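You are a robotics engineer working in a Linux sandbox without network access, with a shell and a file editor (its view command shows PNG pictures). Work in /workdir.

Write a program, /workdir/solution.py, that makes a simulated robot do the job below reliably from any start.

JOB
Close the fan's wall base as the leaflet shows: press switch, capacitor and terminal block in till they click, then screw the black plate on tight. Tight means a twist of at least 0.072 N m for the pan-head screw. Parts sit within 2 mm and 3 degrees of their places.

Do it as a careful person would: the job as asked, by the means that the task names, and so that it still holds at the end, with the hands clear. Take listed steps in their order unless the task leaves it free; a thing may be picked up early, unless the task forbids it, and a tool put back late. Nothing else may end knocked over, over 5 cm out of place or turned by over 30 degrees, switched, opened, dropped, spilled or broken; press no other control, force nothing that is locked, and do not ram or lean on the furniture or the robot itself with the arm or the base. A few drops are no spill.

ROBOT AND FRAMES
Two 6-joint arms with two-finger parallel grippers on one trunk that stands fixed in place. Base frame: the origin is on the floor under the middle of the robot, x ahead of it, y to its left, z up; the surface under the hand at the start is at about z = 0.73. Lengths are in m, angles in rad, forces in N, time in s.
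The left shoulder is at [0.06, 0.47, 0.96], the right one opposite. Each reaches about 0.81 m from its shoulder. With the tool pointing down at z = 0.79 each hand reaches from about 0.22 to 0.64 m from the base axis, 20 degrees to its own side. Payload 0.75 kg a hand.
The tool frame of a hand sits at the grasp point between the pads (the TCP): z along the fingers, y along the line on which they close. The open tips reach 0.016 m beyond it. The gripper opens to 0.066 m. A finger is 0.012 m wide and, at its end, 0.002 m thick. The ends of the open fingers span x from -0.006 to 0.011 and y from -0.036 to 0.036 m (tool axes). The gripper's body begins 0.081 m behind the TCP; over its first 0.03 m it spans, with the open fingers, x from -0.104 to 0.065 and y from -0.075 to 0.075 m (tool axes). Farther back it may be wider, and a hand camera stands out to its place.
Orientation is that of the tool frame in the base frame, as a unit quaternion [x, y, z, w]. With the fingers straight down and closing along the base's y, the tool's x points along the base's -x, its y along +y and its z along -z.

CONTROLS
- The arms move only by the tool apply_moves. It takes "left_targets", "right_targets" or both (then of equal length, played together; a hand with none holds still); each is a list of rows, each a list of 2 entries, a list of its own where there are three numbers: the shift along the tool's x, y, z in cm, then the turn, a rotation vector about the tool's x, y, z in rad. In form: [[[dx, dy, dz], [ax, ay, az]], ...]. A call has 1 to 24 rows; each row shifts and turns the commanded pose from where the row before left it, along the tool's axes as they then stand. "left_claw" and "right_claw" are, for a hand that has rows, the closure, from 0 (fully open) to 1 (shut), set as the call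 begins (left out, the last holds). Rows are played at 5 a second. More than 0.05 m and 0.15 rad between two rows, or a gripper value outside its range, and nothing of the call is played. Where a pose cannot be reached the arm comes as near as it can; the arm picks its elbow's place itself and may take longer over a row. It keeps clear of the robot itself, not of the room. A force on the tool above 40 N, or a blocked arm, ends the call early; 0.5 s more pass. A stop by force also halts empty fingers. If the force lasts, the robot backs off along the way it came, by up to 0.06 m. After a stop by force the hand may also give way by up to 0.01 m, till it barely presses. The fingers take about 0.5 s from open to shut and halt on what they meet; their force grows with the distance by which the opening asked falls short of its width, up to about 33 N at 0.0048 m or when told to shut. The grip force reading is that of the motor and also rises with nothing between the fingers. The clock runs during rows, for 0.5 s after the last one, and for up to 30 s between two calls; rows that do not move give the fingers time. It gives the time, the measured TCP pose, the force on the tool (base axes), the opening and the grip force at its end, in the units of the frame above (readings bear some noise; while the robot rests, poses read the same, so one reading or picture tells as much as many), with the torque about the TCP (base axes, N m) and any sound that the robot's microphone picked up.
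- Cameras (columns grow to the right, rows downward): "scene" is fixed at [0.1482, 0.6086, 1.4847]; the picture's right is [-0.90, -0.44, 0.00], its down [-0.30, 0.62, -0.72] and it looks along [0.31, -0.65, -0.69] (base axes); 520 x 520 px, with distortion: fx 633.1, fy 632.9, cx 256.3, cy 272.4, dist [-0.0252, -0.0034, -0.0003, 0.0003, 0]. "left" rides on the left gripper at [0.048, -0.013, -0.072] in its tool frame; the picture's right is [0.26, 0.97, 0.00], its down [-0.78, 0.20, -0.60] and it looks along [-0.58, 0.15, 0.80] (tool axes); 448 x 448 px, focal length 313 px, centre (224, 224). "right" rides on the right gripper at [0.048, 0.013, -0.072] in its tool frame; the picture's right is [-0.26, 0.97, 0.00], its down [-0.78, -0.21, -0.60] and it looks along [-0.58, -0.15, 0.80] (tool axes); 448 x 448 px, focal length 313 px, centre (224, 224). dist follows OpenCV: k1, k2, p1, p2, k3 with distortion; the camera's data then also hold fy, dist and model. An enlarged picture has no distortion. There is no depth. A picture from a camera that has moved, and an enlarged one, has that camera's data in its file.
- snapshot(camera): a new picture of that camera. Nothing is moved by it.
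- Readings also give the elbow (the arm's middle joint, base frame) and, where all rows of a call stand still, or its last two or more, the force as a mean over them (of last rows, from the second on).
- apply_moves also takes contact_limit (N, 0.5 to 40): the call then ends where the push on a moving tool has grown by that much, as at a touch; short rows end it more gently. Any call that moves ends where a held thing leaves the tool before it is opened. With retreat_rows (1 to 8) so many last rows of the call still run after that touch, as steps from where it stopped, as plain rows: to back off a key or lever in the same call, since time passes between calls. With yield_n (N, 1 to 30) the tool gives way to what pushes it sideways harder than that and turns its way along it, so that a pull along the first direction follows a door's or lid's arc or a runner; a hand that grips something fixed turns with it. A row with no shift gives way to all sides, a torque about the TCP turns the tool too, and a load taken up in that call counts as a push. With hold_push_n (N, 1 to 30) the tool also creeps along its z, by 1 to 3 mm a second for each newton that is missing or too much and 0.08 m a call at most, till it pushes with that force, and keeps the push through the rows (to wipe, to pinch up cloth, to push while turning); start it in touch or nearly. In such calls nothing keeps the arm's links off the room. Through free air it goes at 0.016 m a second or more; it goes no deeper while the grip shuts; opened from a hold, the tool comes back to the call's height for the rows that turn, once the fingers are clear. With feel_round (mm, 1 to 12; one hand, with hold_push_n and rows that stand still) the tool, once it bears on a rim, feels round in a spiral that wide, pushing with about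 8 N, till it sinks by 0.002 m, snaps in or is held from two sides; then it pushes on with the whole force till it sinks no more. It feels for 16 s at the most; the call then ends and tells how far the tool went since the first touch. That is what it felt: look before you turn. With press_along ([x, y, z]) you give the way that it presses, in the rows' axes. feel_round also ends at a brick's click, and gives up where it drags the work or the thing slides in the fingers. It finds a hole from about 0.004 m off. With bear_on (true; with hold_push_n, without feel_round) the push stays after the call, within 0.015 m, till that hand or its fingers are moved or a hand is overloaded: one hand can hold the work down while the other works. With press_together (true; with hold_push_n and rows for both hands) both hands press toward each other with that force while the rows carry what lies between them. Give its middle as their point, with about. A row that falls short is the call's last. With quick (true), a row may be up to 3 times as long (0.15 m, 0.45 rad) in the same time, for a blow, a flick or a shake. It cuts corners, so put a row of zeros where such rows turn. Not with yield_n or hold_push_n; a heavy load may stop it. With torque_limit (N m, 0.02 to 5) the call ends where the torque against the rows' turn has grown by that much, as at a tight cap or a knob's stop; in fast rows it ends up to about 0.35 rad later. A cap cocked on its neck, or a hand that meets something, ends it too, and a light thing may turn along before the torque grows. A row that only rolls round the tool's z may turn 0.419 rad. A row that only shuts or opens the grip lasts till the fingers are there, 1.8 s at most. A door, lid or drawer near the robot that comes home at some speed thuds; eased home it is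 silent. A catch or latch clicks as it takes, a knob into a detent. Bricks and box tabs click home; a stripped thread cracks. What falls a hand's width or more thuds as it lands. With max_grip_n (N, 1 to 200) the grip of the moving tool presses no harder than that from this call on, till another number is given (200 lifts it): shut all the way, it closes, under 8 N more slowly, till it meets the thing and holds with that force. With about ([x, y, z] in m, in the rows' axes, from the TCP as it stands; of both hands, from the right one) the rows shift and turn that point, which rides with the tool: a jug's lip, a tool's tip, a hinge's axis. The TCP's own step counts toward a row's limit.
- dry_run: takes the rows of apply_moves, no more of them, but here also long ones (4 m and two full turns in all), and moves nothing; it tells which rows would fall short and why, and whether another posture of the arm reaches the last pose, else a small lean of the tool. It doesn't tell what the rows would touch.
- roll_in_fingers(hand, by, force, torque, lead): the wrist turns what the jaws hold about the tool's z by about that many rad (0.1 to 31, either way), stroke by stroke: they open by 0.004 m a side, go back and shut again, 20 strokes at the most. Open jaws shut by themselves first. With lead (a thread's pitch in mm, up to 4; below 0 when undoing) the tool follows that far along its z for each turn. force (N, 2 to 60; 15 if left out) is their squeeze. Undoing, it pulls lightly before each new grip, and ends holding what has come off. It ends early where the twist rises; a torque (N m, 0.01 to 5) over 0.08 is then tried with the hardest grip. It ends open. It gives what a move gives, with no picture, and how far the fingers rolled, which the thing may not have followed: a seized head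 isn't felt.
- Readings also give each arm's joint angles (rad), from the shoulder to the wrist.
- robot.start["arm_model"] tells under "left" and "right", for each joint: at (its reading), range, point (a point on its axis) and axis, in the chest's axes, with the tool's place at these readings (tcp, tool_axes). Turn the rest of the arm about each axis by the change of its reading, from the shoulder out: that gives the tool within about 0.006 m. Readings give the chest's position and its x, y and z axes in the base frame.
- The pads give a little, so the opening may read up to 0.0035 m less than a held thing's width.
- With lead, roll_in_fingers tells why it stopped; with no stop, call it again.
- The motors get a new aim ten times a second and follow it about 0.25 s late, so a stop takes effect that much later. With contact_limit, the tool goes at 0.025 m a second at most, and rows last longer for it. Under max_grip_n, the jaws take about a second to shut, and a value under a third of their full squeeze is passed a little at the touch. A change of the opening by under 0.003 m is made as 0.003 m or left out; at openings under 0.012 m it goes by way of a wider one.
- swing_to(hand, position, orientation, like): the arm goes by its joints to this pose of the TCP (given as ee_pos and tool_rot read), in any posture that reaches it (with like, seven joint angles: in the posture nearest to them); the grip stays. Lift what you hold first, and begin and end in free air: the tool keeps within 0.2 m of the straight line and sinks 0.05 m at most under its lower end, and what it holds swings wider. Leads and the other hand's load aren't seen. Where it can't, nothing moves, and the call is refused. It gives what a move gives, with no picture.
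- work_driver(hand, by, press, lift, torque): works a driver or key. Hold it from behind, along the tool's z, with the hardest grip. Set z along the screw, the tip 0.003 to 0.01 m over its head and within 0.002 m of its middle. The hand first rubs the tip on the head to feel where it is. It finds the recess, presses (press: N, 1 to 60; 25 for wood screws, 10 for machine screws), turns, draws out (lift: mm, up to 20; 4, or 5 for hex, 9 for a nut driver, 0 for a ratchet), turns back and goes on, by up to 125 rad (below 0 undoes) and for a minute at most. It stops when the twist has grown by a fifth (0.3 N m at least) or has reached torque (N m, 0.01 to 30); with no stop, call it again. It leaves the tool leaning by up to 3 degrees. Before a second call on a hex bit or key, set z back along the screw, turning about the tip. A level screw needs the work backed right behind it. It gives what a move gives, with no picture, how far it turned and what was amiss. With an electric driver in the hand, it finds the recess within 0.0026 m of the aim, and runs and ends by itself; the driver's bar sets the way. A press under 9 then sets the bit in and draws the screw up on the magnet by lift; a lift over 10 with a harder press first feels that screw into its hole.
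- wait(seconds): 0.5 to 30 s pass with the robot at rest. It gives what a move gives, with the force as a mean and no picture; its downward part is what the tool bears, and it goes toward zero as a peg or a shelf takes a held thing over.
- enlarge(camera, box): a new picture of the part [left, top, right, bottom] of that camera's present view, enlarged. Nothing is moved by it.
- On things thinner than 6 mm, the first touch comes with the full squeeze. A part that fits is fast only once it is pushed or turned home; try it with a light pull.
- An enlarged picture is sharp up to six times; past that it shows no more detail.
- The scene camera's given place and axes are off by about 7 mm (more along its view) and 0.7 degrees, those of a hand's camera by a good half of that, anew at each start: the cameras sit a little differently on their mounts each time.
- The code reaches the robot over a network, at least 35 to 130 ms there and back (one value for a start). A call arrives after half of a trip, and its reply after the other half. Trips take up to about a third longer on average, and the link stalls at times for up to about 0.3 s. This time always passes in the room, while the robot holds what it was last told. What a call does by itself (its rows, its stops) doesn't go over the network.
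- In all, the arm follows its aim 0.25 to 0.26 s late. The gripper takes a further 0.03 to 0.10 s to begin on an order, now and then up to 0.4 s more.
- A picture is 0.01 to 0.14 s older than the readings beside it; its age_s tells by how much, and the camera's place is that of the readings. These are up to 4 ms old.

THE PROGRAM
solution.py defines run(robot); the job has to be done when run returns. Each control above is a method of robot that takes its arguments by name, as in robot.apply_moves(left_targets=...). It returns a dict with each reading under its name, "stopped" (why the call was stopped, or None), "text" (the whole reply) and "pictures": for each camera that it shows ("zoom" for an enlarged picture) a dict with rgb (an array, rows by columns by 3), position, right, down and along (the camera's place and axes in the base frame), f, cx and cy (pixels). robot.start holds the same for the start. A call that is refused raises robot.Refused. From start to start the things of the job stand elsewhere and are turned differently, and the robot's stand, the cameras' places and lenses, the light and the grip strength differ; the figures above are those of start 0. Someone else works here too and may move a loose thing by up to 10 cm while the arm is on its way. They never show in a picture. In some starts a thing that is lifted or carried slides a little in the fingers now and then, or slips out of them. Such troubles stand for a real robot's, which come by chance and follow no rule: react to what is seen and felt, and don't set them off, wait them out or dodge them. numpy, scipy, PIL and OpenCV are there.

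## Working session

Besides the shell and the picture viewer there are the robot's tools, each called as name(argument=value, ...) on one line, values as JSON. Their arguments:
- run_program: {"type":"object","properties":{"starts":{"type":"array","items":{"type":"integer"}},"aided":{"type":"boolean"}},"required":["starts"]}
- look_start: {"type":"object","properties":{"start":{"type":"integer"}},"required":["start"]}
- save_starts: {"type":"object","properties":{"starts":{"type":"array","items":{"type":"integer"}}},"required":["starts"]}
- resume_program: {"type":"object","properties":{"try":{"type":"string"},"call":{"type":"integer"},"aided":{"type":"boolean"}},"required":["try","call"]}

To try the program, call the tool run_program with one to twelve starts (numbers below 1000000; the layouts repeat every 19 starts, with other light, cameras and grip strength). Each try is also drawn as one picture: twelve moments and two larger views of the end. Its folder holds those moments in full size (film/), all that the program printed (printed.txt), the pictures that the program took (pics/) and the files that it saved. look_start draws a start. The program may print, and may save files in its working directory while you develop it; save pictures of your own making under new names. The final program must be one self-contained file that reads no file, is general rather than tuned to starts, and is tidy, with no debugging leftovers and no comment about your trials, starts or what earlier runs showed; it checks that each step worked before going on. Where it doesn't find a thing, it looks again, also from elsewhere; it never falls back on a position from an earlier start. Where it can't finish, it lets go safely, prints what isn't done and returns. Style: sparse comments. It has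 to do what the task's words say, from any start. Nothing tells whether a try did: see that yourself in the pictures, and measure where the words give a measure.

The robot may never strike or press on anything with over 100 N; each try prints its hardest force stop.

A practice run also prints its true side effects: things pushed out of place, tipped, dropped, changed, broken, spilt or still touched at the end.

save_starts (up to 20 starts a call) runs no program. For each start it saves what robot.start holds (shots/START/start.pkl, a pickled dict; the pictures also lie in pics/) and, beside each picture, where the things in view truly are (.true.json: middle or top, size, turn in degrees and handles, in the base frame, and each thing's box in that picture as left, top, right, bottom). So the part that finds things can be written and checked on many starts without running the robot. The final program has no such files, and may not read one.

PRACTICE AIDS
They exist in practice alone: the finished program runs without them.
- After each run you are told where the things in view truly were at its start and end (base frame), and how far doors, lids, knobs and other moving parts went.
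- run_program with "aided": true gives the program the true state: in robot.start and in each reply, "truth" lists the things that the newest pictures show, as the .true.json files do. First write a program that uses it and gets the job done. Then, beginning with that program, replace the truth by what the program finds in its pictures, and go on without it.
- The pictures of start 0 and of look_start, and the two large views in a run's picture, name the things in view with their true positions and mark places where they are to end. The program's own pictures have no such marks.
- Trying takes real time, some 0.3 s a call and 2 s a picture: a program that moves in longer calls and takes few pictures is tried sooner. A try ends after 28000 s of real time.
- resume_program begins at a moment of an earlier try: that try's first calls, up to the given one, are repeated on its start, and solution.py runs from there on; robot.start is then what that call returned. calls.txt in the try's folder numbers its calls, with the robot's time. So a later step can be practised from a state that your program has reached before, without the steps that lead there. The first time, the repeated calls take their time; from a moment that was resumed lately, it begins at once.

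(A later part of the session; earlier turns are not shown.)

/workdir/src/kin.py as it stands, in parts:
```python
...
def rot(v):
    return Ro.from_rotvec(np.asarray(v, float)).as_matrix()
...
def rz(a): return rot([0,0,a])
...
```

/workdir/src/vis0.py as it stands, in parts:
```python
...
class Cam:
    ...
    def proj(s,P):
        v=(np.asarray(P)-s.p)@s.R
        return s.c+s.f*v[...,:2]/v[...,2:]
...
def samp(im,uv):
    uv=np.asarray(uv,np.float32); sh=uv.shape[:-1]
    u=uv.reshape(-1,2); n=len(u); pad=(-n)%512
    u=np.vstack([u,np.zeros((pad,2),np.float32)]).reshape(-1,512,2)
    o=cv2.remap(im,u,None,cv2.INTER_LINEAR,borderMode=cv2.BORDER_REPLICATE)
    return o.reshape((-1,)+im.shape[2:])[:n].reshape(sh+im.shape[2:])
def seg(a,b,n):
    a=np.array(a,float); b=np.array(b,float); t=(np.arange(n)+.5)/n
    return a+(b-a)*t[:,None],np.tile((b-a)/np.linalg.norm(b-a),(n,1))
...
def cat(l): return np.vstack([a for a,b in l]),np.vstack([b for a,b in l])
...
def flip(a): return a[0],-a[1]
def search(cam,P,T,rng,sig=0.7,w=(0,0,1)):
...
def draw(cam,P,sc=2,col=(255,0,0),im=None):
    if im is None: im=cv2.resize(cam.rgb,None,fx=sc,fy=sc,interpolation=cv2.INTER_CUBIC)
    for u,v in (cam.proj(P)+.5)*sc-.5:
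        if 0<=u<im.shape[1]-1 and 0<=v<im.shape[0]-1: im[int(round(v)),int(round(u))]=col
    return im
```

```bash
cd /workdir; cat > tmp/f2.py <<'E'
import sys; sys.path.insert(0,'/workdir/src')
from vis0 import *
import pickle,copy
from scipy.optimize import least_squares
np.set_printoptions(suppress=True,linewidth=200,precision=2)
M={'left':([.0483,-.0128,-.0729],[-.5440,-.4187,1.2639]),'right':([.0483,.0128,-.0726],[-.4487,-.5825,1.7595])}
def cam(pic,h,x):
    c=Cam(pic); c.p=np.array(M[h][0])+x[:3]; c.R=rot(x[3:])@rot(M[h][1]); return c
L=pickle.load(open('runs/008_start12/log.pkl','rb')); F=[e for e in L if e['tag']=='fing']
c=cam(F[0]['pic'],'left',np.zeros(6))
def tri(obs):
    def f(P): return np.concatenate([c.proj(np.array([P[0],P[1]+s*(g/2+P[3]),P[2]]))-uv for s,g,uv in obs])
    r=least_squares(f,[0,0,0.01,0]); print(r.x*1000,r.fun)
tri([(-1,.0659,(113.5,129.5)),(1,.0659,(323,181.5)),(-1,.0081,(209.5,153)),(1,.0081,(236.5,160.5))])
tri([(-1,.0659,(112.5,160)),(1,.0659,(311,205)),(-1,.04,(155.5,169.5)),(1,.0081,(229,186))])
E
python tmp/f2.py
```

```text
[ 8.7  -2.33 16.5   0.28] [-0.35  0.13 -0.34 -0.23  0.24  0.44  0.45 -0.36]
[-0.46 -2.07 15.69 -0.1 ] [ 0.45 -0.54  0.07  0.46 -0.28 -0.22 -0.24  0.35]
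```

```bash
cd /workdir; cat > tmp/f3.py <<'E'
import sys; sys.path.insert(0,'/workdir/src')
from vis0 import *
import pickle,copy
from scipy.optimize import least_squares
np.set_printoptions(suppress=True,linewidth=200,precision=2)
M={'left':([.0483,-.0128,-.0729],[-.5440,-.4187,1.2639]),'right':([.0483,.0128,-.0726],[-.4487,-.5825,1.7595])}
def cam(pic,h,x):
    c=Cam(pic); c.p=np.array(M[h][0])+x[:3]; c.R=rot(x[3:])@rot(M[h][1]); return c
names='xa za xb zb y0 t x1 y1 x3 y3'.split()
par=np.array([9.,16,-.5,16,0,1.5,-15,0,18,12])*1e-3
def model(p,g):
    xa,za,xb,zb,y0,t,x1,y1,x3,y3=p; out=[]
    for s in (-1,1):
        m=np.array([1,s,1]); o=np.array([0,g/2,0])
        A=(np.array([xa,y0,za])+o)*m; B=(np.array([xb,y0,zb])+o)*m; C=(np.array([x1,y1,-.045])+o)*m
        A2=(np.array([xa,y0+t,za])+o)*m; E=(np.array([x3,y3,-.025])+o)*m
        l=[seg(E,A2+(E-A2)*.03,20),seg(A+(B-A)*.1,B+(A-B)*.1,12),seg(B+(C-B)*.03,C,30)]
        out+=[flip(a) if s>0 else a for a in l]
    return cat(out)
L=pickle.load(open('runs/008_start12/log.pkl','rb'))
G=[dict(h='left',x=np.array([0,.0022,0,0,0,0.]),v=[(e['pic'],e['read']['left_finger_gap']) for e in L if e['tag']=='fing'][:4],w=3)]
for st in range(19):
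    d=pickle.load(open(f'shots/{st}/start.pkl','rb'))
    for h in M: G.append(dict(h=h,x=None,v=[(d['pictures'][h],d[h+'_finger_gap'])],w=1,st=st))
def coarse(g):
    pic,gap=g['v'][0]; P,T=model(par,gap); im=cv2.GaussianBlur(np.log(pic['rgb'].astype(np.float32).sum(2)+30),(0,0),1.5)
    gx=cv2.Sobel(im,cv2.CV_32F,1,0); gy=cv2.Sobel(im,cv2.CV_32F,0,1); best=(-1e9,)
    r=np.arange(-7,7.1,.7)*1e-3; X=np.stack(np.meshgrid(r,r,r),-1).reshape(-1,3); c=cam(pic,g['h'],np.zeros(6))
    uv=c.proj(P[None]-X[:,None]); t=c.proj(P+T*1e-4)-c.proj(P); t/=np.linalg.norm(t,axis=1,keepdims=True)
    sc=(np.clip(samp(gx,uv)*t[:,1]-samp(gy,uv)*t[:,0],-1,1)*((uv.min(2)>0)&(uv.max(2)<447))).sum(1)
    return np.r_[X[sc.argmax()],0,0,0]
for g in G: g['x']=coarse(g)
def res(g,x,p,O): return np.concatenate([((cam(pic,g['h'],x).proj(model(p,gap)[0])-m)*n).sum(1)[ok] for (pic,gap),(m,n,ok,b) in zip(g['v'],O)])
pr=np.array([1/.0025]*3+[1/.005]*3)*.3
for it,rng in enumerate((14,10,8,6,5,4,3,3,2,2,2)):
    n=len(par); Hs=np.zeros((n,n)); gs=np.zeros(n)
    for g in (G if it>3 else G[:1]):
        O=[search(cam(pic,g['h'],g['x']),*model(par,gap),rng,.8,(.33,.33,.33)) for pic,gap in g['v']]
        if it==4 and g is not G[0]:
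            g['x']=coarse(g); O=[search(cam(pic,g['h'],g['x']),*model(par,gap),rng,.8,(.33,.33,.33)) for pic,gap in g['v']]
        g['x']=x=least_squares(lambda x:np.r_[res(g,x,par,O),x*pr],g['x'],loss='soft_l1',f_scale=rng/4,x_scale=.01).x
        r=res(g,x,par,O); w=1/(1+(r/(rng/4))**2)
        A=np.stack([(res(g,x+np.eye(6)[k]*1e-6,par,O)-r)/1e-6 for k in range(6)],1)
        B=np.stack([(res(g,x,par+np.eye(n)[k]*1e-6,O)-r)/1e-6 for k in range(n)],1)
        AA=A.T@(A*w[:,None])+np.diag(pr**2); AB=A.T@(B*w[:,None]); Hs+=B.T@(B*w[:,None])-AB.T@np.linalg.solve(AA,AB); gs+=B.T@(w*r)-AB.T@np.linalg.solve(AA,A.T@(w*r)+pr**2*x)
        g['med']=np.median(np.abs(r)); g['n']=len(r); g['sd']=np.sqrt(np.diag(np.linalg.inv(AA)))*.3
    par=par-np.linalg.solve(Hs+np.eye(n)*1e3,gs)
    print(it,G[0]['med'].round(2),dict(zip(names,(par*1000).round(2).tolist())))
for g in G: print(g['h'],g.get('st'),g['x']*1000,round(g['med'],2),g['n'],g['sd']*1000)
X=np.array([g['x'] for g in G]); print(X.mean(0)*1000,X.std(0)*1000)
g=G[0]; cv2.imwrite('tmp/a.png',np.hstack([draw(cam(pic,'left',g['x']),model(par,gap)[0],2) for pic,gap in g['v'][::2]])[...,::-1])
E
python tmp/f3.py
```

```text
0 0.97 {'xa': 9.21, 'za': 12.59, 'xb': -0.28, 'zb': 13.05, 'y0': 0.05, 't': 1.5, 'x1': -17.64, 'y1': 3.64, 'x3': 18.12, 'y3': 14.66}
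1 0.68 {'xa': 9.02, 'za': 17.58, 'xb': -0.68, 'zb': 17.33, 'y0': -0.04, 't': 2.04, 'x1': -22.55, 'y1': 6.08, 'x3': 18.11, 'y3': 21.13}
2 0.15 {'xa': 8.99, 'za': 19.1, 'xb': -0.82, 'zb': 19.01, 'y0': -0.04, 't': 2.11, 'x1': -24.11, 'y1': 6.51, 'x3': 18.5, 'y3': 19.92}
3 0.18 {'xa': 8.84, 'za': 16.08, 'xb': -0.96, 'zb': 15.96, 'y0': -0.06, 't': 1.94, 'x1': -23.18, 'y1': 6.22, 'x3': 17.05, 'y3': 20.14}
4 0.12 {'xa': 8.93, 'za': 15.6, 'xb': -0.79, 'zb': 15.61, 'y0': -0.08, 't': 2.4, 'x1': -23.05, 'y1': 6.22, 'x3': 17.19, 'y3': 19.83}
5 0.13 {'xa': 8.94, 'za': 15.42, 'xb': -0.78, 'zb': 15.48, 'y0': -0.08, 't': 2.39, 'x1': -22.9, 'y1': 6.17, 'x3': 17.17, 'y3': 19.79}
6 0.12 {'xa': 8.95, 'za': 15.34, 'xb': -0.78, 'zb': 15.41, 'y0': -0.08, 't': 2.39, 'x1': -22.84, 'y1': 6.14, 'x3': 17.16, 'y3': 19.75}
7 0.12 {'xa': 8.96, 'za': 15.38, 'xb': -0.78, 'zb': 15.46, 'y0': -0.08, 't': 2.39, 'x1': -22.84, 'y1': 6.14, 'x3': 17.18, 'y3': 19.74}
8 0.12 {'xa': 8.97, 'za': 15.39, 'xb': -0.77, 'zb': 15.46, 'y0': -0.08, 't': 2.34, 'x1': -22.83, 'y1': 6.14, 'x3': 17.18, 'y3': 19.75}
9 0.12 {'xa': 8.96, 'za': 15.35, 'xb': -0.78, 'zb': 15.41, 'y0': -0.08, 't': 2.37, 'x1': -22.81, 'y1': 6.13, 'x3': 17.17, 'y3': 19.74}
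10 0.12 {'xa': 8.97, 'za': 15.33, 'xb': -0.77, 'zb': 15.39, 'y0': -0.08, 't': 2.37, 'x1': -22.8, 'y1': 6.13, 'x3': 17.18, 'y3': 19.73}
left None [ 0.15  2.02 -1.   -3.91  1.41  0.1 ] 0.12 481 [0.03 0.04 0.04 0.32 0.49 0.38]
left 0 [-1.12 -1.62  6.26 -4.53 -2.62 -8.04] 0.06 104 [0.06 0.09 0.07 0.75 0.97 0.71]
right 0 [  0.15  -0.75  -0.95   1.12   4.17 -12.47] 0.09 90 [0.07 0.1  0.11 0.8  1.25 0.71]
left 1 [-4.56 -1.87  3.83 -4.79 -7.55 -4.45] 0.06 107 [0.05 0.08 0.07 0.68 0.85 0.6 ]
right 1 [-3.67  2.92  2.25  4.24 -0.36 -3.17] 0.07 102 [0.06 0.09 0.07 0.7  0.9  0.73]
left 2 [ 2.87 -0.79 -7.52  3.16  4.5  -1.13] 0.05 119 [0.06 0.09 0.08 0.7  0.92 0.64]
right 2 [-1.95  0.2   5.11 10.67  4.28  3.94] 0.06 104 [0.06 0.09 0.07 0.76 0.97 0.68]
left 3 [ 3.1   0.77  6.08  3.31  4.13 -8.41] 0.12 102 [0.06 0.11 0.08 0.88 1.07 0.81]
right 3 [ 2.2   1.07 -6.11  4.6  -0.76  2.22] 0.09 100 [0.07 0.1  0.1  0.75 1.03 0.68]
left 4 [-1.25 -0.46 -5.55 -6.58  0.75 -6.18] 0.06 117 [0.06 0.08 0.07 0.66 0.89 0.57]
right 4 [ 0.16 -2.78  2.15  1.27 -7.25  4.38] 0.07 85 [0.08 0.13 0.08 0.94 1.26 1.05]
left 5 [-0.22  1.87 -3.44 -6.5  -6.87 -6.99] 0.21 113 [0.07 0.1  0.09 0.77 1.03 0.66]
right 5 [ 1.05  1.45 -6.05  4.73  2.99 -2.58] 0.11 109 [0.07 0.09 0.08 0.71 1.01 0.65]
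left 6 [ 4.02 -3.57 -4.52  5.   -1.88 -8.71] 0.08 117 [0.06 0.1  0.08 0.72 0.93 0.68]
right 6 [ -2.17  -2.77   2.71  -2.13   2.76 -15.67] 0.16 85 [0.08 0.12 0.11 0.94 1.33 0.91]
left 7 [-2.25 -0.02  1.95 -3.99 -4.77 -0.94] 0.06 109 [0.05 0.09 0.07 0.71 0.89 0.62]
right 7 [ 1.31 -3.18 -4.7   1.37  4.9  -2.86] 0.17 78 [0.15 0.19 0.1  1.37 2.02 1.26]
left 8 [ 2.07  2.28 -1.86  1.13 -2.96 -1.31] 0.05 112 [0.06 0.1  0.07 0.74 0.94 0.68]
right 8 [ -1.95  -3.87   3.64 -10.27   0.78 -24.84] 0.1 80 [0.07 0.16 0.11 1.07 1.26 1.44]
left 9 [ 1.39 -0.88 -0.87 -4.1  -1.14 -1.24] 0.05 114 [0.06 0.09 0.07 0.69 0.91 0.66]
right 9 [-0.13  0.58  2.58  4.74  2.89  6.12] 0.06 88 [0.07 0.12 0.08 0.86 1.2  0.98]
left 10 [ 2.52 -0.9  -5.59 -1.14 -9.88 -3.69] 0.07 118 [0.06 0.09 0.08 0.7  0.92 0.64]
right 10 [ 2.87  1.95  1.35 -0.85 -4.16  6.47] 0.1 101 [0.07 0.1  0.09 0.76 1.07 0.77]
left 11 [-1.17 -0.99  4.   -1.52 -9.47 -1.46] 0.06 108 [0.06 0.09 0.07 0.72 0.92 0.66]
right 11 [ 5.61  3.79 -1.9   2.64  5.1   5.91] 0.07 108 [0.07 0.1  0.09 0.75 1.03 0.75]
left 12 [ 0.04  1.84 -1.05 -4.99  2.22 -1.09] 0.1 111 [0.06 0.09 0.07 0.72 0.93 0.65]
right 12 [-3.24 -2.54  1.35  4.29 -2.19  4.63] 0.07 98 [0.06 0.09 0.07 0.74 0.98 0.64]
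left 13 [ -0.81  -1.26  -2.26  -1.5   -1.39 -11.62] 0.06 115 [0.06 0.08 0.07 0.65 0.89 0.6 ]
right 13 [-3.49  1.79 -0.4   4.98 -3.74 -1.37] 0.08 92 [0.07 0.13 0.08 0.88 1.05 1.12]
left 14 [ 0.44 -3.06  4.58 -4.5   4.95 -0.9 ] 0.05 110 [0.06 0.09 0.07 0.69 0.93 0.68]
right 14 [ 1.97  3.31 -0.85  0.34  1.8  -0.96] 0.06 108 [0.06 0.09 0.08 0.7  0.95 0.7 ]
left 15 [ 0.78 -4.48  2.79  1.69 -2.76 -8.68] 0.06 113 [0.06 0.09 0.07 0.68 0.91 0.67]
right 15 [-0.49 -0.2  -0.81 -0.41  1.71  0.97] 0.09 101 [0.07 0.1  0.08 0.75 1.06 0.79]
left 16 [ 0.55  0.52 -0.44 -5.86  9.74 -8.85] 0.08 110 [0.06 0.1  0.08 0.74 0.95 0.68]
right 16 [-1.71  6.04 -6.22  2.94 -4.08  0.27] 0.08 98 [0.06 0.09 0.09 0.7  0.96 0.59]
left 17 [ 1.08  3.15  1.93 24.9  11.71 22.92] 0.51 65 [0.11 0.24 0.13 1.64 1.71 2.03]
right 17 [0.   4.7  1.68 3.97 4.89 1.69] 0.1 99 [0.06 0.1  0.08 0.74 0.93 0.78]
left 18 [ -0.83   0.44   3.14 -10.44  -3.11  -7.59] 0.07 107 [0.06 0.09 0.07 0.74 0.95 0.68]
right 18 [-3.55 -1.5   4.67 -0.99  4.38 -3.2 ] 0.06 81 [0.07 0.1  0.1  0.87 1.14 0.74]
[-0.    0.08 -0.    0.31  0.08 -2.53] [2.24 2.44 3.75 6.05 4.86 7.51]
```

```bash
cd /workdir; cat > tmp/f4.py <<'E'
import sys; sys.path.insert(0,'/workdir/src')
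from vis0 import *
import pickle
L=pickle.load(open('runs/008_start12/log.pkl','rb')); G=[e for e in L if e['tag']=='grip']
g=lambda im:(255*(im/255.)**0.5).astype(np.uint8)
from itertools import product
def box(x,y,z): return np.array(list(product(x,y,z)))*1e-3
def parts(gap):
    o=[]
    for s in (-1,1):
        sec=[(15.5,-.8,9,0,2.4),(-25,-15.5,17.2,4,19.8),(-42,-22,21,6,27),(-50,-25,27,6.5,29),(-58,-27,28,7,30),(-65,-24,22,8,30)]
        o.append(np.array([(x,s*(y+gap*500),z) for z,x0,x1,y0,y1 in sec for x in (x0,x1) for y in (y0,y1)])*1e-3)
        o.append(box((-20,20),(s*(gap*500+8),s*(gap*500+32)),(-65,-82)))
    o.append(box((-20,20),(-75,75),(-81,-112)))
    o.append(box((-104,-58),(-32,32),(-85,-135)))
    o.append(box((40,64),(-23,-3),(-68,-92)))
    return o
out=[]
for e in G:
    (p,R),gap=e['other']; c=Cam(e['zooms'][0]); im=cv2.resize(g(c.rgb),None,fx=1.5,fy=1.5,interpolation=cv2.INTER_CUBIC)
    R=R@rz(float(sys.argv[3])); c.c=c.c+[float(sys.argv[1]),float(sys.argv[2])]
    for P in parts(gap):
        uv=(c.proj(P@R.T+p)+.5)*1.5-.5; cv2.polylines(im,[cv2.convexHull(uv.astype(np.int32))],True,(255,0,0),1)
    out.append(im)
out.append(out[0]*0)
cv2.imwrite('tmp/a.png',np.vstack([np.hstack(out[:3]),np.hstack(out[3:])])[...,::-1])
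E
python tmp/f4.py 0 0 0
```

```text
(no output)
```

View /workdir/tmp/a.png

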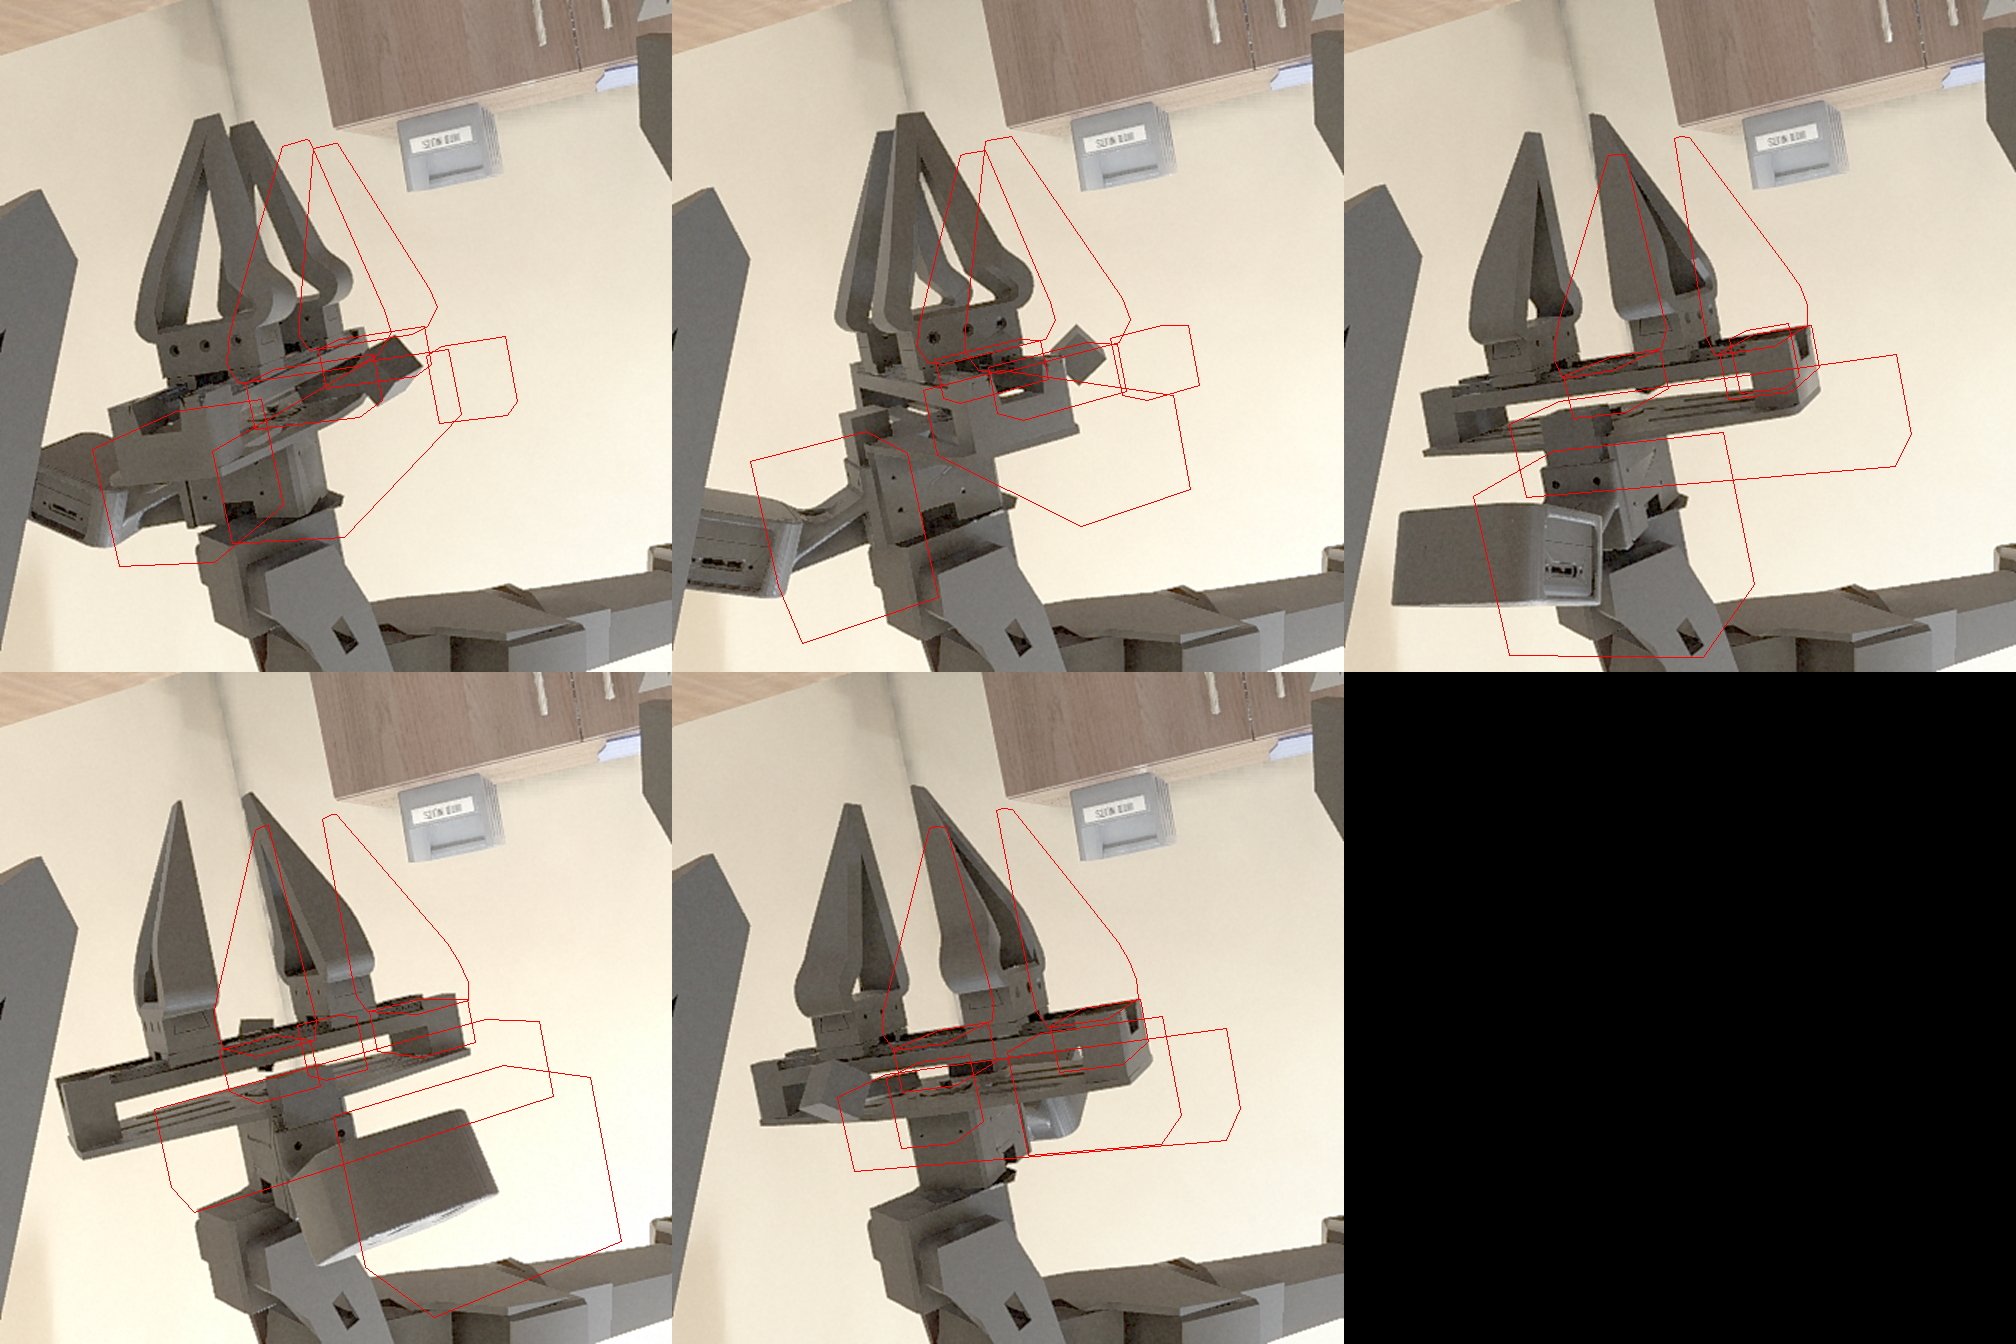

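```bash
cd /workdir; python tmp/f4.py -55 -15 0.06
```

```text
(no output)
```

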